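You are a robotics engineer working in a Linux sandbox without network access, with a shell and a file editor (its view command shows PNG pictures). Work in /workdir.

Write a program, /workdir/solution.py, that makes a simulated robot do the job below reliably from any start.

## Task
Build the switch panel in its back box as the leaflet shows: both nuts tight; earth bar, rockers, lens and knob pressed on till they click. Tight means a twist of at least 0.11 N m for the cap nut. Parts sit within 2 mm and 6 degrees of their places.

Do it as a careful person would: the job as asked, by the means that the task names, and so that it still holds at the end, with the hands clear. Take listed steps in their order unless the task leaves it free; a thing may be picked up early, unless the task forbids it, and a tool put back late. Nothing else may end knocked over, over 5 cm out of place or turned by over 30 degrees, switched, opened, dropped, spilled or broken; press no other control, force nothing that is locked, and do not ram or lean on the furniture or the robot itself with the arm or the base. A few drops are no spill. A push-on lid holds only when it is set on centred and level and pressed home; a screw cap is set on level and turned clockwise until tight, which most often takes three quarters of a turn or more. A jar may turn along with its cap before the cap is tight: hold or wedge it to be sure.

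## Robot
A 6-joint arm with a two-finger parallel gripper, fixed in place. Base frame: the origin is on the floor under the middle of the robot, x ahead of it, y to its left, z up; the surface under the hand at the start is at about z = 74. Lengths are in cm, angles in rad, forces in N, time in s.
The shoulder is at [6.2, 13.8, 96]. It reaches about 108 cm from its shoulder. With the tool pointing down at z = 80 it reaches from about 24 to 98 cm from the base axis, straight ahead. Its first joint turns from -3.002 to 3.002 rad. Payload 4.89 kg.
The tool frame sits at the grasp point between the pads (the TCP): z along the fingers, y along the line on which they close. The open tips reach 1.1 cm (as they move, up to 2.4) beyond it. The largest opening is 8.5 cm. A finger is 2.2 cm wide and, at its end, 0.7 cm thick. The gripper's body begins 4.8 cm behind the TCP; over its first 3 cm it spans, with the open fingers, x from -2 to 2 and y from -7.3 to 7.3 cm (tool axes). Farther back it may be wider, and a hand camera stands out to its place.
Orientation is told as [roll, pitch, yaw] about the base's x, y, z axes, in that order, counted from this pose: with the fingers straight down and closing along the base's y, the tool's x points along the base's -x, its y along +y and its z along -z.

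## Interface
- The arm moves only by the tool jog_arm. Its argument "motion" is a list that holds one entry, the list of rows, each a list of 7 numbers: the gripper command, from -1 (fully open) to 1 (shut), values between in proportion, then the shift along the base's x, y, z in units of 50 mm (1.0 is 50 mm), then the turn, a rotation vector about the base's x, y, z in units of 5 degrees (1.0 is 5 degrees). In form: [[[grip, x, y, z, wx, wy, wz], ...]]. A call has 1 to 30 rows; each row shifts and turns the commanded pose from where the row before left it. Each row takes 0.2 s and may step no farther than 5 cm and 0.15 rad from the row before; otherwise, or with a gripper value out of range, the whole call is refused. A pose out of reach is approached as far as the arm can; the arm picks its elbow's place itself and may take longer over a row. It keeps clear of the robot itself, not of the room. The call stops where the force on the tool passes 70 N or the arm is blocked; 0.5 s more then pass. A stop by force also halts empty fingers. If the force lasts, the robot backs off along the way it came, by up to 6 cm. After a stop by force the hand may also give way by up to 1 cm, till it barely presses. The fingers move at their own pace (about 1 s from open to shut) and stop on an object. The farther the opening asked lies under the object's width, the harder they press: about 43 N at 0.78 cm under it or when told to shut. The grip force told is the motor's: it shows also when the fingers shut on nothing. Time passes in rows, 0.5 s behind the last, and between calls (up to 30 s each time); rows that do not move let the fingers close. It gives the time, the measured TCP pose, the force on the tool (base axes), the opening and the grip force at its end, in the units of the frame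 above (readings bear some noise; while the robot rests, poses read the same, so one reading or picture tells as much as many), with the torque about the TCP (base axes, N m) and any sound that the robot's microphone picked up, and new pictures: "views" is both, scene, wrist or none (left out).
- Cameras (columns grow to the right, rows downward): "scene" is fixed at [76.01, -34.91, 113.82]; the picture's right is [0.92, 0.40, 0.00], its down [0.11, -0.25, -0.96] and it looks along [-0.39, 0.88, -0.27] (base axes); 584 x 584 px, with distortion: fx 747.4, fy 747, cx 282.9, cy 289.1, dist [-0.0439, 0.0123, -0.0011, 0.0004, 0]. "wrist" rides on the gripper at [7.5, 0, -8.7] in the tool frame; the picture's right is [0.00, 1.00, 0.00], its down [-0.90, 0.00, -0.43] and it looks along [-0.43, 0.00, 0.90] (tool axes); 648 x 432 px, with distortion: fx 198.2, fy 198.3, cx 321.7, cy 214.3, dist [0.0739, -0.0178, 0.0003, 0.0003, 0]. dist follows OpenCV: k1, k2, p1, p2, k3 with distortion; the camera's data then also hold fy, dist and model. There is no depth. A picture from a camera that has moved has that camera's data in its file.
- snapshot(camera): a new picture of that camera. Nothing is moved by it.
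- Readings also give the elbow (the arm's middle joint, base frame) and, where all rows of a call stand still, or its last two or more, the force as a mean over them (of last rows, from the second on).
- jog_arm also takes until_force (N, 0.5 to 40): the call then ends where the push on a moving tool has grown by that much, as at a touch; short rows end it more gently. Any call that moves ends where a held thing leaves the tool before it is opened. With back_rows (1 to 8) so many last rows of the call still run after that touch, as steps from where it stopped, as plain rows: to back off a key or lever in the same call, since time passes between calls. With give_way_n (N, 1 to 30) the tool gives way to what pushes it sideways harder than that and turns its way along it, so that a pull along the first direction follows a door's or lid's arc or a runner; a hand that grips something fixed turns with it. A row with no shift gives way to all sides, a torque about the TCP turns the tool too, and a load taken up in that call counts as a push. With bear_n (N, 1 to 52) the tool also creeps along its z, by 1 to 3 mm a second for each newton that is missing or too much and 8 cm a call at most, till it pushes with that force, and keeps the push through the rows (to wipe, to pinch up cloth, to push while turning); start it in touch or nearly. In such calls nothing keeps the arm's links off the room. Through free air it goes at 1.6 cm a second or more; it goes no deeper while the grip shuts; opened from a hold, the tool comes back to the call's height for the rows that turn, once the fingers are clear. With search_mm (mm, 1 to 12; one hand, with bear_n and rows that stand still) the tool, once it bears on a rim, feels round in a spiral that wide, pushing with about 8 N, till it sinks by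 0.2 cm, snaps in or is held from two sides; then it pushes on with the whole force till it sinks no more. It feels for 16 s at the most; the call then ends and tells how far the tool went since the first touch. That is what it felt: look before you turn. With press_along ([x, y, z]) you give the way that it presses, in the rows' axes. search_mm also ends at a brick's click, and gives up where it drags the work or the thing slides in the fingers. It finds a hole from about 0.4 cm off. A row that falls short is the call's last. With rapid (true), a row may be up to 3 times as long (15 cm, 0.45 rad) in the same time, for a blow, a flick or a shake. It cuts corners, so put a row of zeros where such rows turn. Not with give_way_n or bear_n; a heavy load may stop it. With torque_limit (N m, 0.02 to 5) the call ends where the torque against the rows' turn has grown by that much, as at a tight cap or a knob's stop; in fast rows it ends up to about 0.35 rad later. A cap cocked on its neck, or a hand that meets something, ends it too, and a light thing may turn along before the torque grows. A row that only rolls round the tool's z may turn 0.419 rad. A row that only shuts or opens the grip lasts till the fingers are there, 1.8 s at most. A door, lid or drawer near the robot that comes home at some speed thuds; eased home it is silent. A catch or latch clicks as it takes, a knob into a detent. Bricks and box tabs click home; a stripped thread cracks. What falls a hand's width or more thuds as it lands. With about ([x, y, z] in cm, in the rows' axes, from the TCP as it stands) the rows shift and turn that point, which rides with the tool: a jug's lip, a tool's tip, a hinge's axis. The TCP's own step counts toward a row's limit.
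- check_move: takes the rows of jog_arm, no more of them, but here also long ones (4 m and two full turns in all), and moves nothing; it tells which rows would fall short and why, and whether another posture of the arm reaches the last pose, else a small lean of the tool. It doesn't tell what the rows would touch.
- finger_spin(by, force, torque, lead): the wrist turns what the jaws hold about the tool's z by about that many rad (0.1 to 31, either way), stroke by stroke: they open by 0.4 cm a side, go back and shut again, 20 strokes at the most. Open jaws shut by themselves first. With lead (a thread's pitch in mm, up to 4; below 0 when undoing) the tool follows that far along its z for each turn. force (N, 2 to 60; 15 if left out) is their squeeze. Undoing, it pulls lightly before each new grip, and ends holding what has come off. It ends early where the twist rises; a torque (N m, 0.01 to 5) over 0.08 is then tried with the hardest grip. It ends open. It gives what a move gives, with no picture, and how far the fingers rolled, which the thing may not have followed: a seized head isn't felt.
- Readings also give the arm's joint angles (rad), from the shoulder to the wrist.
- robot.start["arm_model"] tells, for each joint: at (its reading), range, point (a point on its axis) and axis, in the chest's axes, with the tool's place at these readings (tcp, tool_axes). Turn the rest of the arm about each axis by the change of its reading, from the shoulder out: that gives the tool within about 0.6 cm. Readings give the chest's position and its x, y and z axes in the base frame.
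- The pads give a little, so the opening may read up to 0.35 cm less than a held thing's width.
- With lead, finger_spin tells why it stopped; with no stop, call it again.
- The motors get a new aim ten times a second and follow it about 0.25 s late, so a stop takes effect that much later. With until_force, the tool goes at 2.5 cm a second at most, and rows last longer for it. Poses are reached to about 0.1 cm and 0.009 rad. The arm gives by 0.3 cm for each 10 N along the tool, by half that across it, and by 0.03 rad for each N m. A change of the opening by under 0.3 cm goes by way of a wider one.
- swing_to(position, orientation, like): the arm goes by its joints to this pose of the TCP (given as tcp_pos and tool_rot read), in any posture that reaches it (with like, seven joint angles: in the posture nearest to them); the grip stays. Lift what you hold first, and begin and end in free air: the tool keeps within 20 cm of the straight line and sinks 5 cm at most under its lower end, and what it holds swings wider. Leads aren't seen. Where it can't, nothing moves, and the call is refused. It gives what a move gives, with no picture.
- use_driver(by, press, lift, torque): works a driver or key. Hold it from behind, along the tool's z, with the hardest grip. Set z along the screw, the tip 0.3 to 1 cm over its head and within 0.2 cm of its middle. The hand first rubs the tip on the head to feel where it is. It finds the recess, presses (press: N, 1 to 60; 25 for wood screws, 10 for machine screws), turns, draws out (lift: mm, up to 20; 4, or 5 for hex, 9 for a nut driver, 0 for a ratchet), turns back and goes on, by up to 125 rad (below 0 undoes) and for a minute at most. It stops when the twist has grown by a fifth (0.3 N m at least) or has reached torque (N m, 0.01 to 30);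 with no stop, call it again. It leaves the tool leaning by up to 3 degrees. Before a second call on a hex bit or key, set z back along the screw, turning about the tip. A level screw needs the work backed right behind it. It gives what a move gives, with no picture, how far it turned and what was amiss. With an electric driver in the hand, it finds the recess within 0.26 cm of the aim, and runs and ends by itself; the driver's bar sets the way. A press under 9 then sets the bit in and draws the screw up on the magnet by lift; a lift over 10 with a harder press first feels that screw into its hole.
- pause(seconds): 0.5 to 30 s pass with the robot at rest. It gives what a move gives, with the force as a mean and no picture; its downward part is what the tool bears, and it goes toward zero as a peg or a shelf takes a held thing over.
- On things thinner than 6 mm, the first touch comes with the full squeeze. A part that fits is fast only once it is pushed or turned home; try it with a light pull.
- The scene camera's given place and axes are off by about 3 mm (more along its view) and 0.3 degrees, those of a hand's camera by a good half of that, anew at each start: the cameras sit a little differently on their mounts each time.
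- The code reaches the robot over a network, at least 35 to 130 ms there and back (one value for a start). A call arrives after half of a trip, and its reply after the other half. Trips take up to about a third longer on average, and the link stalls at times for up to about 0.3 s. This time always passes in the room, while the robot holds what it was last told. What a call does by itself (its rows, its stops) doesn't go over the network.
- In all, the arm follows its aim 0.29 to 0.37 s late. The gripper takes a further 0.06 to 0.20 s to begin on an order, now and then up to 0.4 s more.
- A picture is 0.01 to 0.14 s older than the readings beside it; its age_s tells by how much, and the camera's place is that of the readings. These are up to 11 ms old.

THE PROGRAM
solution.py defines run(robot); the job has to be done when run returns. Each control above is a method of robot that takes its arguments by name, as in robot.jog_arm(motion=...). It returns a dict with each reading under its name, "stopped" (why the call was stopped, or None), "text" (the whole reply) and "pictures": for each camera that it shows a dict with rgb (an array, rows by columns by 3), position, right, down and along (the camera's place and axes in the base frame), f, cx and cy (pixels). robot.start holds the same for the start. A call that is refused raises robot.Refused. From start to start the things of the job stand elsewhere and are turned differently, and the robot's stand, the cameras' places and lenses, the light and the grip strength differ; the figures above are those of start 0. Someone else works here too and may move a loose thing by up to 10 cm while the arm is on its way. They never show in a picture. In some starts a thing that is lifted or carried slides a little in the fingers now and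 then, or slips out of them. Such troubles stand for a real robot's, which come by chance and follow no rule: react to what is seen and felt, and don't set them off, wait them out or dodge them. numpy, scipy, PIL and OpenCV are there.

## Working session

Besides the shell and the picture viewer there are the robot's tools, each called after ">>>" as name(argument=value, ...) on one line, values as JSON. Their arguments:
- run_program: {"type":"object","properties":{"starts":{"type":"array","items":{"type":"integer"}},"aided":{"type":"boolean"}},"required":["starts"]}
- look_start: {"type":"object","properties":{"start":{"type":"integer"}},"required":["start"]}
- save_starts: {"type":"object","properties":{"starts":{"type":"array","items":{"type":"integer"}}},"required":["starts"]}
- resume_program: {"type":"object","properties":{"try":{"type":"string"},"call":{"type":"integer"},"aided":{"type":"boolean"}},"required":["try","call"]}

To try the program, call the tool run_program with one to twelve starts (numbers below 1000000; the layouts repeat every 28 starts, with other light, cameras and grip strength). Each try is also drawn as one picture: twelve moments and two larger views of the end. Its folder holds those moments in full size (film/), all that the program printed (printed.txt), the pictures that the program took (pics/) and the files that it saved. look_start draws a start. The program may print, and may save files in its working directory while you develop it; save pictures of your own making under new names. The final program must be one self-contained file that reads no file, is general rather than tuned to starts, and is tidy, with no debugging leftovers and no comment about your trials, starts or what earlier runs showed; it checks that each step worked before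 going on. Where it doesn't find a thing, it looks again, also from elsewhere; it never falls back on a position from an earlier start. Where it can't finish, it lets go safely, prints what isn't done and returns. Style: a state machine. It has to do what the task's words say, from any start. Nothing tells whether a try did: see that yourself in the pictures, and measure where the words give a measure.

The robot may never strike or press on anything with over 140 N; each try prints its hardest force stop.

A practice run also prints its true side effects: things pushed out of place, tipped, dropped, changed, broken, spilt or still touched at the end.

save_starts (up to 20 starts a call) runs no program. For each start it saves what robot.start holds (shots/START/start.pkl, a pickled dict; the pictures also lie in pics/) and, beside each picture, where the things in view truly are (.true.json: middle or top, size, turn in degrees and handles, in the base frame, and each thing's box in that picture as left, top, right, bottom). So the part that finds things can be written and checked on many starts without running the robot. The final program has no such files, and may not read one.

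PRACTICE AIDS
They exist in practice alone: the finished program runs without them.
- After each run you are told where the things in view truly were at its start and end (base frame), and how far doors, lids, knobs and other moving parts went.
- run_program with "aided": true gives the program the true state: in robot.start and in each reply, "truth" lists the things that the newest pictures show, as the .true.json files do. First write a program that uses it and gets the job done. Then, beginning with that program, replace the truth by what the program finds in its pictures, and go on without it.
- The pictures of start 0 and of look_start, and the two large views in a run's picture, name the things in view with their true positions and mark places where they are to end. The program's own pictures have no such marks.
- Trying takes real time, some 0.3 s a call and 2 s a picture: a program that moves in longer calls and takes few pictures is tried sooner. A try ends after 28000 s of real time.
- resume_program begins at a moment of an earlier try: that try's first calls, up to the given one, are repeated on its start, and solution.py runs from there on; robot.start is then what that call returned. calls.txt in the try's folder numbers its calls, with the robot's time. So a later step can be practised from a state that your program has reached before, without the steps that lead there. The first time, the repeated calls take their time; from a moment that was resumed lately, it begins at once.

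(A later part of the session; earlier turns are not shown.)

```bash
cd /workdir; cat src/g_job.py
```

```text
# ---------------------------------------------------------------- the job

class State(Enum):
    LOCATE = auto()
    SURVEY = auto()
    CHOOSE = auto()
    APPROACH = auto()
    SEARCH = auto()
    EXAMINE = auto()
    GRASP = auto()
    PARK = auto()
    CARRY = auto()
    INSERT = auto()
    TIGHTEN = auto()
    RELEASE = auto()
    WITHDRAW = auto()
    GIVE_UP = auto()
    DONE = auto()


GOOD_SCORE = 0.3        # of an upright part's top face
FAIR_SCORE = 0.17       # of a close-up
# How often a state may come round within one step of the leaflet.
PATIENCE = {State.SURVEY: 4, State.CHOOSE: 36, State.SEARCH: 10, State.GRASP: 16, State.PARK: 12, State.TIGHTEN: 4}


class Job:
    def __init__(self, robot):
        self.robot, self.arm = robot, Arm(robot)
        self.steps = [(kind, slot) for kind in LEAFLET for slot in kind.slots]
        self.box = self.bench = None
        self.loose, self.fitted = [], []
        self.part = self.hold = self.opening = None
        self.shunned = []       # parts that the one in work is moved away from
        self.held = None        # the part's pose in the tool frame
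        self.barred = []
        self.misses = 0         # looks and grasps that failed in a row
        self.calibrated = False
        self.tries = Counter()

    def run(self):
        state = State.LOCATE
        while state is not State.DONE:
            self.tries[state] += 1
            if self.tries[state] > PATIENCE.get(state, np.inf):
                state = State.GIVE_UP
            try:
                state = getattr(self, state.name.lower())()
            except self.robot.Refused as refusal:
                print(f'A move was refused: {refusal}')
                state = State.DONE if state is State.GIVE_UP else State.GIVE_UP
        left = ', '.join(kind.name for kind, _ in self.steps)
        print(f'Not fitted: {left}.' if left else 'The panel is built.')

    # ------------------------------------------------------------ helpers

    def around(self):
        """Everything known, except the part in work."""
        return [thing for thing in [self.box] + self.fitted + self.loose if thing is not self.part]

    def over_box(self, x, y, z, yaw=0.0, tilt=0.0):
        """A tool pose in the box's frame; with no yaw the camera is on the robot's side."""
        return tool_pose(apply(self.box.pose, (x, y, z)), heading(self.box.pose) + np.pi / 2 + yaw, tilt)

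    def place(self, height):
        """The pose of the part in work at its place, with its underside at a height."""
        return self.box.pose @ flat(self.steps[0][1], 0, height)

    def travel(self, goal, opening=None):
        """Goes to a pose over everything on the way, with the fingers no wider than need be."""
        arm = self.arm
        opening = arm.opening if opening is None else opening
        arm.opening = min(arm.opening, opening)
        if self.held is None:
            points, gap = hand_points(round(arm.opening, 1)), 2.0
        else:
            part = apply(self.held, skin(self.part.kind.shape.bounds(), 0.6))
            points, gap = np.vstack([hand_points(self.hold.width), part]), 1.0
        hub = apply(self.box.pose, (0, -12, 12))
        floor = max([0.0] + [thing.top for thing in self.loose if thing is not self.part or self.held is None])
        path = self.bench.route(arm.aim, goal, points, self.around(), gap, floor, hub)
        arrived = path is not None and arm.follow(path)
        if arrived and opening > arm.opening:
            arm.grip(opening)
        return arrived

    def look(self):
        return self.bench.mark(self.arm.look())

    def look_from(self, x, y, z, yaw=0.0, tilt=0.0):
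        """A picture from a pose over the bench, or from as near to it as there is room and reach."""
        heights, hand = self.bench.heights(self.around(), 1.0), hand_points(SHUT, OPEN / 2, OPEN)
        for share in np.linspace(1, 0, 25):
            pose = self.over_box(x * share, y * share - 12 * (1 - share), z, yaw, tilt)
            lift = max(0.0, self.bench.overlap(heights, with_wrist(pose, hand)) + 1.0)
            if lift < 6 and reachable(raised(pose, lift), 1.5):
                self.travel(raised(pose, lift), OPEN)
                break
        return self.look()

    def look_around(self, height, back, yaw=0.0):
        """Pictures of the part in work from four sides."""
        spot = inverse(self.box.pose) @ self.part.pose
        yaws = sorted(heading(spot) + yaw + np.arange(4) * np.pi / 2,
                      key=lambda yaw: posture(self.over_box(*spot[:2, 3], height, yaw))[2])
        return [self.look_from(*(spot[:2, 3] + back * np.array([np.sin(yaw), -np.cos(yaw)])), height, yaw) for yaw in yaws]

    def holding(self):
        return self.arm.width > 0.4

    def as_gripped(self):
        return -0.4 < self.arm.width - self.hold.width < 0.25

    def shut(self):
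        """Shuts the fingers; tells whether they have met the part."""
        if self.hold.slack:
            self.arm.grip(self.hold.least)
            if self.arm.width < self.hold.least + 0.2:
                return False
        self.arm.grip(SHUT)
        if self.hold.slack:
            self.hold.width = round(self.arm.width, 1)
        return self.holding() and self.as_gripped()

    def sight(self, view, reach):
        """The part in work as a picture shows it, where it was or, if upright, within reach of there; else None."""
        kind, pose, others = self.part.kind, self.part.pose, self.around()
        if kind.vague:
            return self.part
        if kind.lean:
            closeup = Closeup(kind, pose, [view], others)
            seen = closeup.fit(kind, pose) if closeup.views else self.part
            return seen if seen.score > FAIR_SCORE / 2 else None
        found = [refit(kind, start, [view], others) for start in [pose] + match_outline(kind, pose, [view], others)]
        if max(thing.score for thing in found) < 0.55:
            found += find(kind, [view], self.bench.chart(pose, reach, reach, 0.15), others, 3)
        there, support = fit_edges(kind.shape, pose, [view], kind.freedom, others=others)
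        found.append(Thing(kind, there, min(support, 0.7) - 0.28))      # its edges alone, where the colours fail
        best = max(found, key=lambda thing: thing.score - 0.01 * apart(thing.pose, pose))
        return best if best.score > GOOD_SCORE else None

    def strays(self, kind, views, chart):
        """Parts of a kind on the free bench, however they lie, best first."""
        known = self.around()
        found = [Closeup(kind, spot, best_views(views, Thing(kind, spot)), known, 2.5).recognise()
                 for spot, _ in top_guesses(kind, views, chart, known, 4)]
        return sorted((thing for thing in found if thing and thing.score > FAIR_SCORE * 0.7), key=lambda thing: -thing.score)

    def stayed(self, seen):
        """Takes over the part's pose as seen; tells whether that is where it was thought to be."""
        before, yaw = self.part.pose, turned(self.part, seen)
        self.part.pose = flat(*seen.pose[:3, 3], heading(before) + yaw)
        if apart(before, seen.pose) > 1.5 and seen.kind.rests:
            self.part.sure = False
        return apart(before, seen.pose) < 0.45 and abs(yaw) < 0.1

    # ------------------------------------------------------------ states

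    def locate(self):
        """Finds the box with the fixed camera, or by turning the hand camera round the base."""
        arm = self.arm
        scene = View(self.robot.snapshot(camera='scene')['pictures']['scene'])
        guesses = [facing_robot(pose) for pose, _ in box_guesses(scene, flat(55, 0, TABLE), 55, 100)[:1]]
        for guess in guesses + [flat(70 * np.cos(a), 70 * np.sin(a), TABLE, a - np.pi / 2) for a in (0, 0.7, -0.7)]:
            self.box = Thing(BOX, guess)
            lookout = next((pose for pose in (self.over_box(0, -back, 30) for back in range(8, 60, 2))
                            if reachable(pose, 2)), arm.pose)
            arm.move(lookout, 3.5)
            view = arm.look()
            for pose, _ in box_guesses(view, guess, 36, 30):
                pose, support = fit_edges(BOX.shape, facing_robot(pose), [view], reaches=(0.8, 0.5, 0.3, 0.2, 0.1))
                if support > 0.55:
                    self.box.pose = pose
                    self.bench = Bench(pose, [view], [self.box], self.barred)
                    self.overview, arm.tint = view, view.tint
                    return State.SURVEY
        print('The back box was not found.')
        return State.GIVE_UP

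    def survey(self):
        """Looks over the whole bench and lists the loose parts. The first time, it also measures the box."""
        shift = 5 * (self.tries[State.SURVEY] - 1)
        self.part = None
        views = [self.look_from(x, y, 22, tilt=tilt) for x, y, tilt in (
            (-26, -20, 0), (shift, -20, 0), (26 + shift, -20, 0), (26, 4, 0.25), (-shift, 4, 0.25), (-26, 4, 0.25))]
        if not self.calibrated:
            close = [self.look_from(x, y, 9.5, yaw, tilt) for x, y, yaw, tilt in (
                (-3, 0, np.pi / 2, 0), (0, 3, 0, 0), (0, 0, 0, 0.5), (3, 0, -np.pi / 2, 0))]
            self.box.pose, support = fit_edges(BOX.shape, self.box.pose, views + close + [self.overview], calibrate=True,
                                               reaches=(0.45, 0.4, 0.3, 0.2, 0.12) + (0.06,) * 4)
            if support < 0.6:
                return State.SURVEY
            self.arm.mount, self.calibrated = inverse(views[0].given) @ views[0].pose, True
        bench = Bench(self.box.pose, views, [self.box], self.barred)
        views = [bench.mark(view) for view in views]
        chart = bench.chart(self.box.pose @ flat(np.mean(bench.ends), bench.front + 24), np.ptp(bench.ends) / 2, 28)
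        earlier, self.loose = self.loose, []
        for group, kind in product([views] + [[view] for view in views], PLAINEST_FIRST):
            if self.missing(kind):
                found = find(kind, group, chart, self.around(), self.missing(kind) + 3)
                self.loose += [thing for thing in found[:self.missing(kind)] if thing.score > GOOD_SCORE]
        for thing in self.loose if earlier else ():
            thing.sure = not thing.kind.rests or any(
                old.sure and old.kind is thing.kind and apart(old.pose, thing.pose) < 0.6 for old in earlier)
        for kind in PLAINEST_FIRST:
            for _ in range(self.missing(kind) if kind.rests else 0):
                self.loose += [replace(thing, sure=False) for thing in self.strays(kind, views, chart)[:1]]
        self.bench = Bench(self.box.pose, views, self.around(), self.barred)
        return State.CHOOSE

    def missing(self, kind):
        return sum(wanted is kind for wanted, _ in self.steps) - sum(thing.kind.upright is kind for thing in self.loose)

    def choose(self):
        """Picks the part for the next step and a hold on it."""
        if not self.steps:
            return State.WITHDRAW
        kind = self.steps[0][0]
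        parts = sorted((thing for thing in self.loose if thing.kind.upright is kind),
                       key=lambda thing: (thing is not self.part, -thing.score))
        if not parts:
            return State.SURVEY
        self.part = next((thing for thing in parts if not thing.sure), None)
        if self.part:
            return State.EXAMINE
        for self.part, self.shunned, choice in self.options(parts):
            if choice:
                self.hold, self.opening = choice
                return State.APPROACH if self.part.sure else State.EXAMINE
        print(f'There is no room to take the {kind.name}.')
        self.barred.clear()
        return State.SURVEY

    def options(self, parts):
        """Holds to fit one of the parts, else to move one, else to move a neighbour that is in its way."""
        def without(*things):
            return [thing for thing in [self.box] + self.fitted + self.loose if thing not in things]

        for part in parts:
            yield part, [], choose_hold(self.bench, part, without(part), useful_holds(part.kind))
        for part in parts:
            yield part, [], choose_moving_hold(self.bench, part, without(part))
        for part in parts:
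            near = sorted((thing for thing in self.loose if thing is not part), key=lambda thing: apart(thing.pose, part.pose))
            for count, other in enumerate(near[:4], 1):
                if choose_moving_hold(self.bench, part, without(part, *near[:count])):
                    yield other, [part], choose_moving_hold(self.bench, other, without(other))

    def approach(self):
        """Goes over the part and looks whether it is still there."""
        hover = raised(self.hold.tool(self.part.pose), hover_height(self.part.kind, self.hold))
        if not self.travel(hover, self.opening):
            self.barred.append(hover)
            self.arm.rise(2)
            return State.CHOOSE
        view = self.look()
        seen = self.sight(view, 12)
        if seen is None:
            self.misses += 1
            return State.GRASP if self.misses % 3 == 2 else State.SEARCH
        if not self.stayed(seen):
            return State.CHOOSE
        return State.SURVEY if not self.tries[State.SURVEY] and self.crowded(view) > 0.2 else State.GRASP

    def crowded(self, view):
        """The share of the bench under the fingers that something unknown covers."""
        pads = [block(1.1, 0.7, 0, 0, y=side * (self.opening / 2 + 0.7)) for side in (-1, 1)]
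        points = apply(self.hold.tool(self.part.pose), skin(pads, 0.2) + UP * tip_length(self.opening))
        points[:, 2] = TABLE
        pixels = view.project(points)[None]
        unknown = (1 - view.colour('bench')) * (1 - view.covered_by(self.around() + [self.part], 0.3))
        return np.mean(sample(unknown, pixels)[0] * view.shows(points) * (self.bench.room(points) > 1))

    def search(self):
        """Looks from higher up for a part that is not where it was: on the bench, or on top of other things."""
        part, again = self.part, self.tries[State.SEARCH] % 2 == 0
        kind, views = part.kind.upright, self.look_around(14, 4, np.pi / 4 * again)
        found = lump(kind, views, part.pose, self.around(), self.bench)
        self.note('lump %s' % (found and '%s at %s yaw %.0f' % (np.round(found.kind.face, 1), apply(self.bench.back, found.pose[:3, 3]).round(1), np.degrees(heading(found.pose) - heading(self.box.pose)))))
        if not (found and (again or found.pose[2, 3] > TABLE + 0.5)):
            part.kind = kind
            seen = self.strays(kind, views, self.bench.chart(part.pose, 22, 22, 0.15)) if kind.rests else (
                self.sight(view, 22) for view in views)
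            found = next(filter(None, seen), found)
        if found is None:
            part.sure = False
            return State.SURVEY
        part.kind, part.pose, part.sure = found.kind, found.pose, found.kind.vague or not kind.rests
        return State.CHOOSE

    def examine(self):
        """Looks closely how a part lies."""
        part = self.part
        seen = Closeup(part.kind, part.pose, self.look_around(part.kind.height + 3.5, 2), self.around(), 2.0).recognise(part)
        self.note('examined %s' % (seen and '%.0f %.2f moved %.1f' % (np.degrees(seen.kind.lean), seen.score, apart(seen.pose, part.pose))))
        if seen is None or seen.score < FAIR_SCORE * (0.8 if self.tries[State.SEARCH] > 2 else 1):
            return State.SEARCH
        part.kind, part.pose, part.score, part.sure = seen.kind, seen.pose, seen.score, True
        return State.CHOOSE

    def grasp(self):
        """Goes down around the part, looks once more and shuts the fingers."""
        arm, tool = self.arm, self.hold.tool(self.part.pose)
        height = hover_height(self.part.kind, self.hold)
        arm.settle(raised(tool, height))
        touched = arm.feel(tool, 4, 0.25)
        if touched and self.hold.slack and arm.pose[2, 3] < tool[2, 3] + self.hold.slack / 2:
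            touched = not arm.rise(0.2)
        if not touched:
            arm.follow([], rest=2)
            seen = self.sight(self.look(), 3)
            if self.stayed(seen) if seen else self.misses or self.part.kind.lean:
                if self.shut():
                    self.held = centred(inverse(arm.pose) @ self.part.pose, self.part.kind, self.hold)
                    self.misses = 0
                    self.note('gripped')
                    if self.hold.use is Use.RIGHT:
                        self.part.kind, self.held = righted(self.held, self.part.kind, self.hold)
                    self.part.sure = not (self.hold.slack or self.hold.use is Use.RIGHT)
                    return State.CARRY if self.hold.use is Use.FIT else State.PARK
                arm.grip(self.opening)
        arm.move(raised(tool, height), 1.0)
        self.misses += 1
        self.part.sure = not self.part.kind.rests
        if self.misses % 3 == 0 or self.part.kind.vague:
            self.barred.append(tool)
        if self.part.kind.vague:
            return State.SEARCH
        return State.SURVEY if touched and self.misses == 2 else State.CHOOSE

    def park(self):
        """Sets the held part down where it can be taken up well."""
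        arm = self.arm
        self.part.pose = arm.pose @ self.held
        place = parking_place(self.bench, self.part, arm.pose, self.hold.width, self.around(), self.shunned)
        if place is None:
            return State.GIVE_UP
        tool = place @ inverse(self.held)
        arrived = self.travel(raised(tool, 1.6))
        if not self.holding():
            return self.lost()
        if not arrived:
            self.barred.append(tool)
            return State.PARK
        arm.feel(raised(tool, -0.6 - self.hold.slack), 3, 0.12)
        self.part.pose = place
        sure = self.part.sure and self.as_gripped()
        self.let_go(1.2)
        arm.rise(hover_height(self.part.kind, self.hold))
        if self.part.kind.vague:
            self.part.kind = self.part.kind.upright
        self.part.sure = sure or not self.part.kind.rests
        return State.CHOOSE

    def let_go(self, play):
        self.arm.ease()
        self.arm.grip(max(self.hold.width, self.arm.width) + play)
        self.held = None

    def lost(self):
        print(f'The {self.part.kind.name} slipped out of the fingers.')
        self.part.kind, self.part.pose = self.part.kind.upright, flat(*self.arm.pose[:2, 3], TABLE)
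        self.held = None
        self.arm.grip(self.opening)
        return State.SEARCH

    def fitting_tool(self, height):
        """The tool pose that brings the held part over its place."""
        tools = [self.place(height) @ flat(0, 0, 0, yaw - self.hold.yaw) @ inverse(self.held) for yaw in (0, np.pi)]
        return min(tools, key=lambda tool: abs(posture(tool)[2]))

    def carry(self):
        """Brings the part over its place and looks whether it has slid in the fingers."""
        arm, kind = self.arm, self.part.kind
        arrived = self.travel(self.fitting_tool(max(kind.entry, 4.2) + 1.0))
        if not self.holding():
            return self.lost()
        if arrived and self.as_gripped() and not self.slid(arm.look()):
            return State.INSERT
        self.part.sure = not kind.rests
        return State.PARK

    def slid(self, view):
        """Whether the part lies plainly otherwise in the fingers than it did."""
        grip = view.tool @ self.held @ flat(0, 0, 0, self.hold.yaw)
        fits = [fit_edges(self.part.kind.shape, grip @ flat(x, 0), [view], (0,), (0.2, 0.12, 0.06, 0.06))
                for x in (0, -0.35, 0.35, -0.7, 0.7)]
        pose, support = max(fits, key=lambda fit: fit[1] - 0.25 * (apart(fit[0], grip) > 0.3))
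        self.note('held %.2f %.2f' % ((inverse(grip) @ pose)[0, 3], support))
        return apart(pose, grip) > 0.3 or support < 0.3

    def height_left(self):
        return (self.arm.pose @ self.held)[2, 3] - self.place(self.part.kind.seat)[2, 3]

    def insert(self):
        """Lowers the part into its place and presses it home."""
        arm, kind = self.arm, self.part.kind
        arm.settle(self.fitting_tool(max(kind.entry, 4.2) + 1.0))
        self.note('over')
        arm.clicks = 0
        if not arm.feel(self.fitting_tool(kind.entry + 0.3), 3, 0.3):
            arm.feel(self.fitting_tool(kind.seat - 0.4), 3, 0.12)
        self.note('touch')
        allowed = 0.6 if kind is NUT else 0.15
        if kind is not NUT:
            arm.press(10 if kind.clicks else 6)
            self.note('pressed')
        if self.height_left() > allowed and not arm.clicks:
            arm.press(12, search_mm=3)
            self.note('searched')
        if kind.clicks and not arm.clicks and self.height_left() < 0.5:
            arm.press(18)
        if not self.holding():
            return self.lost()
        if self.as_gripped() and apart(arm.pose @ self.held, self.place(0)) < 0.55:
            if kind is NUT and self.height_left() < 0.72:
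                return State.TIGHTEN
            if self.height_left() < (0.7 if arm.clicks else 0.08 if kind.clicks else allowed):
                return State.RELEASE
        arm.move(self.fitting_tool(max(kind.entry, 4.2) + 1.0), 0.5)
        self.part.sure = not kind.rests
        return State.PARK

    def note(self, word):
        pass

    def tighten(self):
        """Runs the nut down with the finger tips just over the modules, then feels how high it stands."""
        arm = self.arm
        arm.ease()
        for _ in range(9):
            twist = arm.spin(13, 0.15, 0.8)
            self.note('spun %.2f %s' % (twist, re.findall('fingers rolled: (\\S+)', arm.reply['text'])))
            if twist >= 0.13 or not self.holding():
                break
            if arm.width < NUT.width + 0.4:
                arm.grip(NUT.width + 0.8)
            arm.settle(self.over_stud(NUT.seat + 0.85, NUT.width))
        arm.grip(NUT.width + 1.0)
        arm.move(self.over_stud(NUT.seat + NUT.height + 1.2, SHUT), 1.0)
        arm.grip(SHUT)
        home = self.over_stud(NUT.seat + NUT.height, SHUT)
        touched = arm.feel(raised(home, -0.4), 3, 0.12)
        over = arm.pose[2, 3] - home[2, 3]
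        self.note('probe %.2f' % over)
        arm.rise(1.0)
        if touched and twist >= 0.13 and abs(over) < 0.15:
            return State.RELEASE
        arm.grip(NUT.width + 1.0)
        if not touched or over < -0.2:
            return self.lost()
        arm.feel(self.over_stud(NUT.seat + 0.85, NUT.width), 4, 0.25)
        return State.TIGHTEN

    def over_stud(self, tips, width):
        """The upright tool pose, turned as the hand is now, with the finger tips at a height over the stud."""
        return tool_pose(self.place(tips + tip_length(width))[:3, 3], heading(self.arm.aim))

    def release(self):
        """Lets go, and looks whether the part sits in its place."""
        arm, kind = self.arm, self.part.kind
        self.let_go(0.6 if kind is BAR else 1.0)
        arm.rise(5.5 if kind is BAR else 3.0)
        self.part.pose = self.place(kind.seat)
        if not (self.seated(arm.look()) or self.seated(self.look_from(self.steps[0][1], 3, 13))):
            return self.lost()
        self.loose.remove(self.part)
        self.fitted.append(self.part)
        self.steps.pop(0)
        self.tries.clear()
        self.barred.clear()
        return State.CHOOSE

    def seated(self, view):
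        pose, support = fit_edges(self.part.kind.shape, self.part.pose, [view], (0, 1), (0.15, 0.1, 0.06, 0.06),
                                  self.around())
        self.note('seat %s %.2f' % ((inverse(self.part.pose) @ pose)[:2, 3].round(2), support))
        return support > 0.35 and apart(pose, self.part.pose) < 0.3

    def withdraw(self):
        self.part = None
        self.travel(self.over_box(0, -8, 18), OPEN)
        return State.DONE

    def give_up(self):
        """Sets down what is held and lifts the hand clear."""
        arm = self.arm
        if self.held is not None:
            arm.feel(raised(arm.aim, TABLE - arm.aim[2, 3]), 3, 0.25)
            self.let_go(1.0)
        arm.rise(6.0)
        return State.DONE


def centred(held, kind, hold):
    """The pose in the tool frame that a part takes as the fingers shut on it."""
    if not kind.round:
        across = held[:3, :3] @ (-np.sin(hold.yaw), np.cos(hold.yaw), 0)
        held = frame(held[:3, 3], turn(np.cross(across, (0, 1, 0))) @ held[:3, :3])
    return frame((0, -apply(held, (hold.x, hold.y, 0))[1], 0)) @ held


def righted(held, kind, hold):
    """The kind that a lying part becomes as a hold turns it, and that one's pose in the tool frame."""
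    side = flat(0, 0, 0, hold.yaw + np.pi * (hold.tilt > 0))
    return kind.righted, held @ side @ kind.shape.pose @ inverse(kind.righted.shape.pose)


def run(robot):
    Job(robot).run()
```

```bash
cd /workdir; cat src/c_view.py src/d_find.py
```

```text
# ---------------------------------------------------------------- pictures

# Log brightness, log red/green and log blue/green against the bench top, then the spread of
# the brightness and that of the tint.
COLOURS = {
    'bench': (-0.10, 0.00, 0.00, 0.35, 0.06),
    'white': (0.48, 0.21, -0.17, 0.16, 0.06),
    'cream': (0.25, 0.26, -0.31, 0.25, 0.05),
    'grey': (-0.10, 0.18, -0.16, 0.22, 0.06),
    'black': (-1.10, 0.19, -0.12, 0.40, 0.09),
    'blue': (-0.45, -0.11, 0.32, 0.40, 0.11),
    'orange': (-0.30, 0.80, -0.85, 0.40, 0.17),
    'red': (-1.00, 1.45, -0.20, 0.50, 0.33),
    'green': (-0.35, -0.25, -0.45, 0.40, 0.18),
    'brass': (0.15, 0.22, -0.70, 0.30, 0.14),
    'wood': (-0.15, 0.52, -0.55, 0.35, 0.11),
}


def sample(image, pixels, how=cv2.INTER_LINEAR):
    """The image's values at a two-dimensional array of pixel positions."""
    return cv2.remap(image, pixels.astype(np.float32), None, how)


class View:
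    """A picture with its camera.

    The mount corrects the camera's given pose. The tint is that of the bench in this camera's pictures, if known.
    """

    def __init__(self, picture, tool=None, width=OPEN, mount=np.eye(4), tint=None):
        self.image = np.asarray(picture['rgb'], np.float32)[..., :3]
        axes = Rotation.from_matrix(np.array([picture[axis] for axis in ('right', 'down', 'along')], float).T)
        self.given = frame(picture['position'], axes.as_matrix())
        self.pose = self.given @ mount
        self.focal = np.array([picture['f'], picture.get('fy', picture['f'])], float)
        self.centre = np.array([picture['cx'], picture['cy']], float) - 0.5
        self.distortion = np.array(picture.get('dist', np.zeros(5)), float)
        self.tool, self.width, self.tint = tool, width, tint
        # Where the background is the floor, and where it is anything but the bench's top.
        self.floor = self.beyond = np.zeros(self.image.shape[:2], np.uint8)
        self._colours = None

    @property
    def eye(self):
        return self.pose[:3, 3]

    def project(self, points, pose=None):
        """Pixel positions of points; those far outside the field of view get a position off the picture."""
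        local = apply(inverse(self.pose if pose is None else pose), points)
        depth = np.maximum(local[..., 2], 1e-3)
        x, y = local[..., 0] / depth, local[..., 1] / depth
        square = x * x + y * y
        k1, k2, p1, p2, k3 = self.distortion
        gain = 1 + square * (k1 + square * (k2 + square * k3))
        bent = np.stack([x * gain + 2 * p1 * x * y + p2 * (square + 2 * x * x),
                         y * gain + 2 * p2 * x * y + p1 * (square + 2 * y * y)], -1)
        return np.where(square[..., None] < 3.2, bent * self.focal + self.centre, -100.0)

    def ground(self):
        """For each pixel, the point that it looks at in the plane of the bench's top."""
        size = self.image.shape[1::-1]
        pixels = np.dstack(np.meshgrid(*[np.arange(1.5, count, 4) for count in size]))
        rays = cv2.undistortPoints(((pixels - self.centre) / self.focal).reshape(-1, 1, 2), np.eye(3), self.distortion)
        rays = np.c_[rays[:, 0], np.ones(len(rays))] @ self.pose[:3, :3].T
        points = self.eye + rays * (TABLE - self.eye[2]) / rays[:, 2:].clip(None, -0.01)
        return cv2.resize(points.reshape(*pixels.shape[:2], 3), size)

    def shows(self, points):
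        """Which of the points are in the picture and not behind the hand."""
        pixels = self.project(points)
        shown = ((pixels > 4) & (pixels < np.array(self.image.shape[1::-1]) - 5)).all(1)
        if self.tool is not None:
            back = inverse(self.tool)
            shown[shown] = ~crosses(finger_blocks(self.width), apply(back, points[shown]), apply(back, self.eye), 0.12)
        return shown

    def colour(self, *names):
        """For each pixel, the chance that it has one of these colours."""
        if self._colours is None:
            self._colours = self._sort_colours()
        return sum(self._colours[name].astype(np.float32) for name in names) / 255

    def _bench_tint(self, warm, cool):
        """The commonest tint near the known one; with none known, the bluest of the common tints is the bench's."""
        counts = cv2.GaussianBlur(np.histogram2d(warm, cool, 100, [[-0.5, 0.5]] * 2)[0], (0, 0), 2.5)
        tints = np.mgrid[-0.495:0.5:0.01, -0.495:0.5:0.01].transpose(1, 2, 0)
        if self.tint is None:
            common = tints[(counts == cv2.dilate(counts, np.ones((9, 9)))) & (counts >= 0.07 * counts.max())]
            self.tint = common[np.argmax(common[:, 1] - common[:, 0])]
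        near = np.linalg.norm(tints - self.tint, axis=2) < 0.09
        return tints[near][counts[near].argmax()].astype(np.float32)

    def _sort_colours(self):
        red, green, blue = np.log(cv2.GaussianBlur(self.image, (0, 0), 0.6) + 4).transpose(2, 0, 1)
        warm, cool = red - green, blue - green
        tint = self._bench_tint(warm[green > 3.9], cool[green > 3.9])
        warm, cool = warm - tint[0], cool - tint[1]
        bench = ((np.hypot(warm, cool) < 0.06) & (green > 3.7)).astype(np.float32)
        if not bench.any():
            return {name: np.zeros(green.shape, np.uint8) for name in COLOURS}

        def spread(image):
            return cv2.resize(cv2.GaussianBlur(cv2.resize(image, (40, 30), interpolation=cv2.INTER_AREA), (0, 0), 3),
                              image.shape[::-1])

        bright = green - (spread(green * bench) + 0.02 * np.median(green[bench > 0])) / (spread(bench) + 0.02)
        glare = self.image.min(2) > 230
        bright[glare], warm[glare], cool[glare] = COLOURS['white'][:3]
        distance = np.array([((bright - level) / light) ** 2 + ((warm - a) ** 2 + (cool - b) ** 2) / tint ** 2
                             for level, a, b, light, tint in COLOURS.values()], np.float32)
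        chance = np.exp(-0.5 * (distance - distance.min(0).clip(None, 16)).clip(None, 60))
        chance *= 255 / chance.sum(0).clip(1)
        return dict(zip(COLOURS, chance.astype(np.uint8)))

    def covered_by(self, things, margin=0.1):
        """A mask of the pixels that these things take up."""
        mask = np.zeros(self.image.shape[:2], np.uint8)
        for thing in things:
            for low, high in thing.kind.shape.bounds():
                cuts = np.linspace(low[0] - margin, high[0] + margin, 2 + int((high[0] - low[0]) / 5))
                for ends in zip(cuts, cuts[1:]):
                    corners = [(x, y, z) for x in ends for y in (low[1] - margin, high[1] + margin)
                               for z in (low[2], high[2])]
                    pixels = self.project(apply(thing.pose, corners))
                    if pixels.min() > -100:
                        cv2.fillConvexPoly(mask, cv2.convexHull(pixels.round().astype(np.int32)), 1)
        return mask

    def edge_offsets(self, pixels, normals, reach):
        """How far along each normal the nearest clear edge lies, and how strong it is."""
        steps = np.arange(-reach - 1, reach + 1.01, 0.25)
        across = pixels[:, None] + steps[None, :, None] * normals[:, None]
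        along = (normals[:, ::-1] * (-1, 1))[:, None]
        profile = sum(sample(self.image, across + side * along, cv2.INTER_CUBIC) for side in (-1, 0, 1)) / 3
        slope = np.linalg.norm(profile[:, 4:] - profile[:, :-4], axis=2)
        steps, middle = steps[3:-3], slope[:, 1:-1]
        peaks = np.where((middle >= slope[:, :-2]) & (middle > slope[:, 2:]), middle * np.exp(-(steps / reach) ** 2), 0)
        best, rows = peaks.argmax(1), np.arange(len(pixels))
        before, top, after = (slope[rows, best + k] for k in range(3))
        shift = 0.125 * (before - after) / np.minimum(before - 2 * top + after, -1e-6)
        return steps[best] + shift.clip(-0.25, 0.25), np.where(peaks.max(1) > 0, top, 0)


# ---------------------------------------------------------------- finding things

def visible(points, view, things):
    """Which of the points a view shows, past the hand and these things."""
    shown = view.shows(points)
    for thing in things:
        back = inverse(thing.pose)
        shown &= ~thing.kind.shape.hides(apply(back, points), apply(back, view.eye), 0.03)
    return shown


def edge_misses(shape, pose, view, reach, others):
    """The shape's edge points in a view, their normals there, and how far off the picture's edges are."""
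    points, tangents = shape.edges(apply(inverse(pose), view.eye))
    world = apply(pose, points)
    shown = visible(world, view, others)
    if shown.sum() < 5:
        return None
    world = world[shown]
    pixels = view.project(world)
    way = view.project(apply(pose, (points + 0.01 * tangents)[shown])) - pixels
    normals = way[:, ::-1] * (1, -1) / np.linalg.norm(way, axis=1, keepdims=True).clip(1e-9)
    span = max(1.3, reach * view.focal[0] / np.linalg.norm(pose[:3, 3] - view.eye))
    return (world, pixels, normals, span) + view.edge_offsets(pixels, normals, span)


def fit_edges(shape, pose, views, free=(0, 1, 5), reaches=(0.3, 0.2, 0.12, 0.06, 0.06), others=(), calibrate=False):
    """Moves a pose, and if asked the camera's mount, until the shape's edges lie on those of the pictures.

    Returns the pose and the share of its edge points that lie on an edge.
    """
    small, support = 1e-4, 0.0
    steps = np.eye(6) * small
    stiffness = np.array([1, 1, 1, 3, 3, 3.0])
    damping = np.diag(np.r_[stiffness[list(free)], 4 * stiffness if calibrate else []])
    for reach in reaches:
        rows, misses, weights, scales = [], [], [], []
        for view in views:
            found = edge_misses(shape, pose, view, reach, others)
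            if found is None:
                continue
            world, pixels, normals, span, offsets, strength = found
            moved = [view.project(apply(pose @ nudge(steps[k]) @ inverse(pose), world)) for k in free]
            if calibrate:
                moved += [view.project(world, view.pose @ nudge(step)) for step in steps]
            rows.append(np.stack([((there - pixels) * normals).sum(1) / small for there in moved], 1))
            misses.append(offsets)
            weights.append(np.where(strength > 4, strength.clip(None, 30) / 30, 0))
            scales.append(np.full(len(offsets), max(0.3, span / 5)))
        if not rows:
            return pose, 0.0
        rows, misses, weights, scales = map(np.concatenate, (rows, misses, weights, scales))
        weights = weights * (abs(rows).max(1) < 1e4)
        trust = weights
        for _ in range(8):
            change = np.linalg.solve(rows.T @ (rows * trust[:, None]) + damping, rows.T @ (misses * trust))
            left = misses - rows @ change
            trust = weights / (1 + (left / scales) ** 2)
        step = np.zeros(6)
        step[list(free)] = change[:len(free)]
        pose = pose @ nudge(step)
        if calibrate:
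            for view in views:
                view.pose = view.pose @ nudge(change[len(free):])
        support = np.mean((abs(left) < 0.6) & (weights > 0))
    return pose, support


class Chart:
    """A level grid of cells around a pose, onto which pictures are laid."""

    def __init__(self, pose, half_x, half_y, cell=0.2):
        self.pose, self.cell = pose, cell
        self.x, self.y = np.meshgrid(np.arange(-half_x, half_x, cell), np.arange(-half_y, half_y, cell))
        self.allowed = True     # the cells in which things are sought

    def points(self, z):
        return apply(self.pose, np.dstack([self.x, self.y, np.full(self.x.shape, z)]))

    def colour(self, views, names, z, known=(), bare=False):
        """The share of these colours at a height, steep and near views first, and where any view sees.

        Known things are left out and, with bare, so is all that is seen against the floor.
        """
        points = self.points(z)
        coarse = points[1::3, 1::3]
        total, weights = np.zeros(self.x.shape), np.zeros(self.x.shape)
        for view in views:
            way = view.eye - coarse
            weight = view.shows(coarse.reshape(-1, 3)).reshape(coarse.shape[:2]) * way[..., 2] ** 2 / (way ** 2).sum(2) ** 2
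            if weight.any():
                pixels = view.project(points)
                weight = cv2.resize(weight, self.x.shape[::-1], interpolation=cv2.INTER_NEAREST) * (pixels.min(2) > 0)
                weight *= 1 - sample(view.covered_by(known) | (view.floor & bare), pixels, cv2.INTER_NEAREST)
                total += weight * sample(view.colour(*names), pixels)
                weights += weight
        return (total / (weights + 1e-12)).astype(np.float32), (weights > 0).astype(np.float32)

    def mean(self, image, outer, inner, yaw, rounded=False):
        """The image's mean between two rectangles or circles around each cell."""
        count = int(np.hypot(*outer) / self.cell) + 1
        x, y = np.meshgrid(*[np.arange(-count, count + 1) * self.cell] * 2)
        x, y = abs(x * np.cos(yaw) + y * np.sin(yaw)), abs(y * np.cos(yaw) - x * np.sin(yaw))

        def within(half):
            depth = half[0] - np.hypot(x, y) if rounded else np.minimum(half[0] - x, half[1] - y)
            return (depth / self.cell + 0.5).clip(0, 1) * (half[0] > 0)

        kernel = within(outer) - within(inner)
        return cv2.filter2D(image, -1, (kernel / kernel.sum()).astype(np.float32), borderType=cv2.BORDER_CONSTANT)

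    def silhouette(self, hulls, eye, z):
        """The cells at a height that solids cover as the eye sees them."""
        back, mask = inverse(self.pose), np.zeros(self.x.shape, np.uint8)
        eye = apply(back, eye)
        for points in hulls:
            points = apply(back, points)
            points += (eye - points) * (z - points[:, 2:]) / (eye[2] - points[:, 2:])
            cells = (points[:, :2] - (self.x[0, 0], self.y[0, 0])) / self.cell
            cv2.fillConvexPoly(mask, cv2.convexHull((8 * cells).round().astype(np.int32)), 1, shift=3)
        return mask.astype(np.float32)

    def peaks(self, scores, yaws, least, count, spacing):
        """The best poses, with their scores, from one image of scores for each yaw."""
        best, which = np.max(scores, 0) * self.allowed, np.argmax(scores, 0)
        found = []
        while len(found) < count and best.max() > least:
            cell = np.unravel_index(best.argmax(), best.shape)
            found.append((self.pose @ flat(self.x[cell], self.y[cell], 0, yaws[which[cell]]), float(best[cell])))
            best[np.hypot(self.x - self.x[cell], self.y - self.y[cell]) < spacing] = -1
        return found


def box_guesses(view, pose, half_x, half_y):
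    """Likely poses of the box: a dark top on a wooden base that stands on the bench."""
    chart = Chart(pose, half_x, half_y, 0.4)
    dark, wood, bench = (chart.colour([view], names, z)[0]
                         for names, z in ((('black',), 4.0), (('wood', 'brass'), 1.0), (('bench',), 0.0)))
    yaws = np.arange(0, np.pi, 0.06)
    scores = [chart.mean(dark, (10.4, 2.7), (0, 0), yaw) * chart.mean(wood, (12.5, 4.1), (10.9, 3.1), yaw)
              * (chart.mean(bench, (14.5, 6), (13, 4.6), yaw) + 0.2) for yaw in yaws]
    return chart.peaks(scores, yaws, 0.03, 2, 12)


def top_guesses(kind, views, chart, known, count):
    """Likely poses of a kind, from the colour and size of its top face."""
    half, height = np.array(kind.face[:2]), kind.face[2]
    colour, seen = chart.colour(views, kind.colours, height, known)
    yaws = [0.0] if kind.round else np.linspace(0, np.pi, int(8 + 4 * half.max()), endpoint=False)
    scores = []
    for yaw in yaws:
        face, ring = (half - 0.08, kind.hole, yaw, kind.round), (half + 0.8, half + 0.2, yaw, kind.round)
        scores.append(chart.mean(colour, *face) / chart.mean(seen, *face).clip(0.7)
                      - chart.mean(colour, *ring) / chart.mean(seen, *ring).clip(0.3))
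    return chart.peaks(scores, yaws, 0.2, count, 1.5 * half.min() + 0.5)


def match_outline(kind, pose, views, known):
    """The poses near a guess that put a part's outline best on what is not bench, best first."""
    half = np.array(kind.face[:2])
    body = apply(kind.shape.pose, kind.shape.points[::max(1, len(kind.shape.points) // 70)])
    body = body - np.c_[0.06 * np.sign(body[:, :2]), np.zeros(len(body))]
    angle = np.linspace(0, 2 * np.pi, 24, endpoint=False)
    rim = np.c_[np.cos(angle), np.sin(angle)]
    if not kind.round:
        rim /= abs(rim).max(1, keepdims=True)
    face, ring = (np.c_[rim * (half + grown), np.full(len(rim), kind.face[2])] for grown in (-0.15, 0.25))
    shifts = np.stack(np.meshgrid(*[np.arange(-1.05, 1.1, 0.15)] * 2, [0.0]), -1).reshape(-1, 1, 3)
    turns = [0.0] if kind.round else np.arange(-7, 8) * 0.13 / max(1, half.max() / 2) ** 1.3
    scores = np.zeros((len(turns), len(shifts)))
    for view in views:
        covered = view.covered_by(known) > 0
        solid = cv2.GaussianBlur(np.where(covered | view.floor, 0.6, 1 - view.colour('bench')).astype(np.float32), (0, 0), 1)
        top = cv2.GaussianBlur(np.where(covered, 0.5, view.colour(*kind.colours)).astype(np.float32), (0, 0), 1)
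        for points, image, weight in ((body, solid, 0.0 if kind is NUT else 2.0), (face, top, 1.0), (ring, top, -0.5)):
            shown = view.shows(apply(pose, points))
            if shown.any():
                for row, yaw in enumerate(turns):
                    pixels = view.project(apply(pose @ flat(0, 0, 0, yaw), points[shown]) + shifts)
                    scores[row] += weight * sample(image, pixels).sum(1) / len(points)
    return [flat(*shifts[scores[row].argmax(), 0]) @ pose @ flat(0, 0, 0, turns[row])
            for row in np.argsort(-scores.max(1))[:3]]


def likeness(thing, views, known):
    """How well the pictures show the part's colour on its top face, and the bench round about it."""
    kind, half = thing.kind, np.array(thing.kind.face[:2])
    chart = Chart(thing.pose, *(half + 1.8), 0.1)
    x, y = abs(chart.x), abs(chart.y)
    out = np.hypot(x, y) - half[0] if kind.round else np.maximum(x - half[0], y - half[1])

    def share(cells, names, z, hidden, bare=True):
        colour, seen = chart.colour(views, names, z, hidden, bare)
        return colour[cells].sum() / max(seen[cells].sum(), 0.2 * cells.sum())

    face = share((out < -0.1) & ((x > kind.hole[0]) | (y > kind.hole[1])), kind.colours, kind.face[2], known, False)
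    spill = share((out > 0.25) & (out < 0.9), kind.colours, kind.face[2], known + [thing])
    bench = share((out > 0.4) & (out < 1.8), ('bench',), 0.0, known + [thing])
    return max(0.0, face - spill) * np.clip((bench - 0.25) / 0.4, 0, 1)


def best_views(views, thing, count=3):
    """The nearest and steepest of the views that show a thing."""
    middle = apply(thing.pose, [(0, 0, thing.kind.face[2])])
    return sorted((view for view in views if view.shows(middle)[0]),
                  key=lambda view: np.sum((view.eye - middle) ** 2) / (view.eye[2] - TABLE))[:count]


def refit(kind, pose, views, known):
    """A part on the bench fitted from a pose close to it, with a score for how well the pictures show it."""
    others = [thing for thing in known if apart(thing.pose, pose) < 24]
    pose, support = fit_edges(kind.shape, pose, views, kind.freedom, others=others)
    return Thing(kind, pose, support * likeness(Thing(kind, pose), views, others))


def find(kind, views, chart, known, count):
    """Parts of a kind on the chart, best first; known things are left out of the pictures."""
    found = []
    for guess, _ in top_guesses(kind, views, chart, known, count):
        near = best_views(views, Thing(kind, guess))
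        fits = [refit(kind, pose, near, known) for pose in match_outline(kind, guess, near, known)]
        found.append(max(fits, key=lambda thing: thing.score))
    found.sort(key=lambda thing: -thing.score)
    return [thing for rank, thing in enumerate(found)
            if all(apart(thing.pose, better.pose) > 1.6 * min(kind.face[:2]) for better in found[:rank])]


class Closeup:
    """Pictures of one spot, for telling how a part lies there."""

    def __init__(self, kind, spot, views, known, reach=1.5):
        self.kind, self.reach = kind.upright, reach
        self.known = [thing for thing in known if apart(thing.pose, spot) < 24]
        self.half, self.z = int(7.5 * np.linalg.norm(np.ptp(self.kind.shape.extent(), axis=0))), self.kind.height / 2
        self.chart = Chart(flat(*spot[:3, 3]), *[0.1 * self.half + reach] * 2, 0.1)
        self.views, self.layers = [], []
        for view in views:
            bench, seen = self.chart.colour([view], ('bench',), self.z, self.known)
            seen *= 1 - sample(view.beyond, view.project(self.chart.points(self.z)))
            if view.shows(apply(spot, [self.z * UP]))[0]:
                self.views.append(view)
                self.layers.append(((1 - bench) * seen, seen, self.chart.colour([view], kind.colours, self.z)[0] * seen))

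    def masks(self, kind, pose):
        lowest = 0.8 * kind.height if self.kind is NUT else 0.0     # a nut's sides mirror the bench
        hulls = [apply(pose, np.maximum(points, (-np.inf, -np.inf, lowest))) for points in kind.shape.hulls()]
        return [self.chart.silhouette(hulls, view.eye, self.z) for view in self.views]

    def guesses(self, kind):
        """The poses that lay a silhouette best over what is not bench."""
        yaws = [0.0] if kind.round else np.arange(0, kind.period - 0.01, np.pi / 18)
        edge = int(round(self.reach / 0.1))
        inner = np.s_[edge:edge + 2 * self.half + 1]
        scores = np.array([sum(cv2.matchTemplate(2 * solid - seen, mask[inner, inner], cv2.TM_CCORR) for mask, (solid, seen, _)
                               in zip(self.masks(kind, self.chart.pose @ flat(0, 0, 0, yaw)), self.layers)) for yaw in yaws])
        best = scores.max((1, 2))
        peaks = [at for at in np.argsort(-best) if best[at] >= max(best[at - 1], best[(at + 1) % len(yaws)])]
        shifts = [0.1 * np.array(np.unravel_index(score.argmax(), score.shape)[::-1]) - self.reach for score in scores]
        return [self.chart.pose @ flat(*shifts[at], 0, yaws[at]) for at in peaks[:4]]

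    def fit(self, kind, pose):
        """The part fitted from a pose, scored by its edges, its silhouette and its colour."""
        pose, support = fit_edges(kind.shape, pose, self.views, kind.freedom, (0.25, 0.15, 0.1, 0.06), self.known)
        shared = joined = coloured = 0.0
        for mask, (solid, seen, colour) in zip(self.masks(kind, pose), self.layers):
            shared += (mask * solid).sum()
            joined += (mask * seen + (cv2.dilate(mask, np.ones((15, 15))) - mask) * solid).sum()
            coloured += (mask * colour).sum()
        score = support * (shared / max(joined, 1)) ** 2 * min(1.0, 2.5 * coloured / max(shared, 1))
        return Thing(kind, pose, score * (1.6 if self.kind is NUT else 1.0))

    def detail(self, thing):
        """A weight that favours the rest which explains more of the pictures."""
        if self.kind is BAR:
            return 0.3 + self.brass(thing)
        edges = sum(len(thing.kind.shape.edges(apply(inverse(thing.pose), view.eye))[0]) for view in self.views)
        return edges ** 0.3 * (0.5 if thing.kind is NUT and self.streaks(thing) > 0.045 else 1.0)

    def streaks(self, thing):
        """How uneven the brightness is over the middle of a top face; a nut's knurled side is, its top is not."""
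        points = Chart(thing.pose, 0.3, 0.3, 0.06).points(thing.kind.height)
        patches = [np.log(sample(view.image[..., 1], view.project(points)) + 4) for view in self.views]
        return np.median([np.std(patch - cv2.GaussianBlur(patch, (0, 0), 3)) for patch in patches])

    def brass(self, thing):
        """The share of the bar's strip that shows as such."""
        top = thing.pose @ thing.kind.shape.pose
        strip = apply(top, skin([block(3.0, 0.2, BAR.height, BAR.height)], 0.2))
        brass, weights = 0.35 * 0.05, 0.05
        for view in self.views:
            eye = apply(inverse(top), view.eye) - BAR.height * UP
            weight = max(0.0, eye[2] / np.linalg.norm(eye) - 0.15) * view.shows(strip)
            brass += np.mean(weight * (1 - sample(view.colour('green', 'bench'), view.project(strip)[None])[0]))
            weights += np.mean(weight)
        return brass / weights

    def recognise(self, expected=None):
        """The part in the rest that suits the pictures best, or None; in doubt it lies as expected."""
        def merit(thing):
            foreseen = expected and thing.kind is expected.kind and abs(turned(expected, thing)) < 0.6
            return thing.score * self.detail(thing) * (1.1 if foreseen else 1.0)

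        kinds = [self.kind] + lying(self.kind) if self.views else []
        return max((self.fit(kind, pose) for kind in kinds for pose in self.guesses(kind)), key=merit, default=None)


def carve(kind, views, points, known):
    """Which of the points show a part's colour from all sides that see them, and not by a known thing alone."""
    alike = [thing for thing in known if thing.kind is not BOX and set(thing.kind.colours) & set(kind.colours)]
    gaps = np.ones((11, 11) if kind in (BAR, OUTLET, DIMMER, LAMP, NUT) else (3, 3))
    coloured, news = [], np.zeros(len(points), bool)
    for view in views:
        mask = cv2.morphologyEx(np.uint8(view.colour(*kind.colours) > 0.4), cv2.MORPH_OPEN, np.ones((2, 2)))
        mask = cv2.dilate(cv2.morphologyEx(mask, cv2.MORPH_CLOSE, gaps), np.ones((3, 3)))
        cells = tuple(view.project(points).round().astype(int).clip(0, np.array(mask.shape[::-1]) - 1).T[::-1])
        coloured.append(mask[cells] > 0)
        news |= coloured[-1] & ((view.covered_by(alike, 0.2) | view.floor)[cells] == 0)
    kept = np.flatnonzero(news & (np.sum(coloured, 0) >= 2))
    seen = np.array([visible(points[kept], view, known) for view in views])
    coloured = np.array(coloured)[:, kept]
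    return np.isin(np.arange(len(points)), kept[(seen.sum(0) >= 2) & ~(seen & ~coloured).any(0)])


def lump(kind, views, spot, known, bench):
    """A part near a spot that lies anyhow, on the bench or on other things; or None."""
    size = np.sort(np.ptp(kind.shape.extent(), axis=0))
    chart = bench.chart(flat(*spot[:2, 3], TABLE), *[8 + size[2] / 2] * 2, 0.2)
    space = np.stack([chart.points(z) for z in np.arange(0.1, 11, 0.2)])
    solid = chart.allowed & bench.above(known, space)
    solid[solid] = carve(kind, views, space[solid], known)
    core = ndimage.distance_transform_edt(solid, 0.2) > min(0.3 * size[0], 0.65)
    labels = ndimage.label(core)[0]
    for label in np.argsort(-np.bincount(labels[core], minlength=1))[:3]:
        points = space[solid & (ndimage.distance_transform_edt(labels != label, 0.2) < 0.45 * size[0])]
        if len(points) * 0.2 ** 3 < 0.15 * size.prod():
            break
        middle, sides, angle = cv2.minAreaRect(points[:, :2].astype(np.float32))
        low, level, high = points[:, 2].min() - 0.1, points[:, 2].mean(), points[:, 2].max() + 0.1
        yaw = np.radians(angle + 90 * (sides[0] < sides[1]))
        if not kind.rests:
            return leaning(kind, flat(*middle, level, yaw), views, known)
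        if 0.5 * size[2] < max(sides) < np.linalg.norm(size) + 1.2 and min(sides) < np.hypot(*size[:2]) + 1.2:
            face = (max(sides) / 2 - 0.2, max(min(sides) / 2 - 0.2, 0.4), high - low)
            vague = replace(kind, shape=Shape().solid(*face[:2], 0.0, face[2]), face=face, round=False,
                            width=2 * face[1], tips=level - low, righted=kind, vague=True)
            return Thing(vague, flat(*middle, low, yaw))
    return None


def leaning(kind, middle, views, known):
    """A plate that need not lie level, fitted from a guess of its middle; or None."""
    starts = [middle @ nudge((0, 0, z, roll, 0, 0)) for z in (-1.2, -0.4) for roll in (0, -0.3, 0.3, -0.6, 0.6)]
    pose, support = max((fit_edges(kind.shape, start, views, range(6), (0.8, 0.6, 0.4, 0.25, 0.12, 0.06, 0.06), known)
                         for start in starts), key=lambda fit: fit[1])
    return Thing(replace(kind, righted=kind, vague=True), pose, support) if support > 0.4 else None


def turned(before, after):
    """How far a part has plainly turned on the bench."""
    return 0.0 if before.kind.round else wrap(heading(after.pose) - heading(before.pose), before.kind.period)


def facing_robot(pose):
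    """The box's pose with its y pointing away from the robot."""
    return pose if pose[:2, 1] @ pose[:2, 3] > 0 else pose @ flat(0, 0, 0, np.pi)
```

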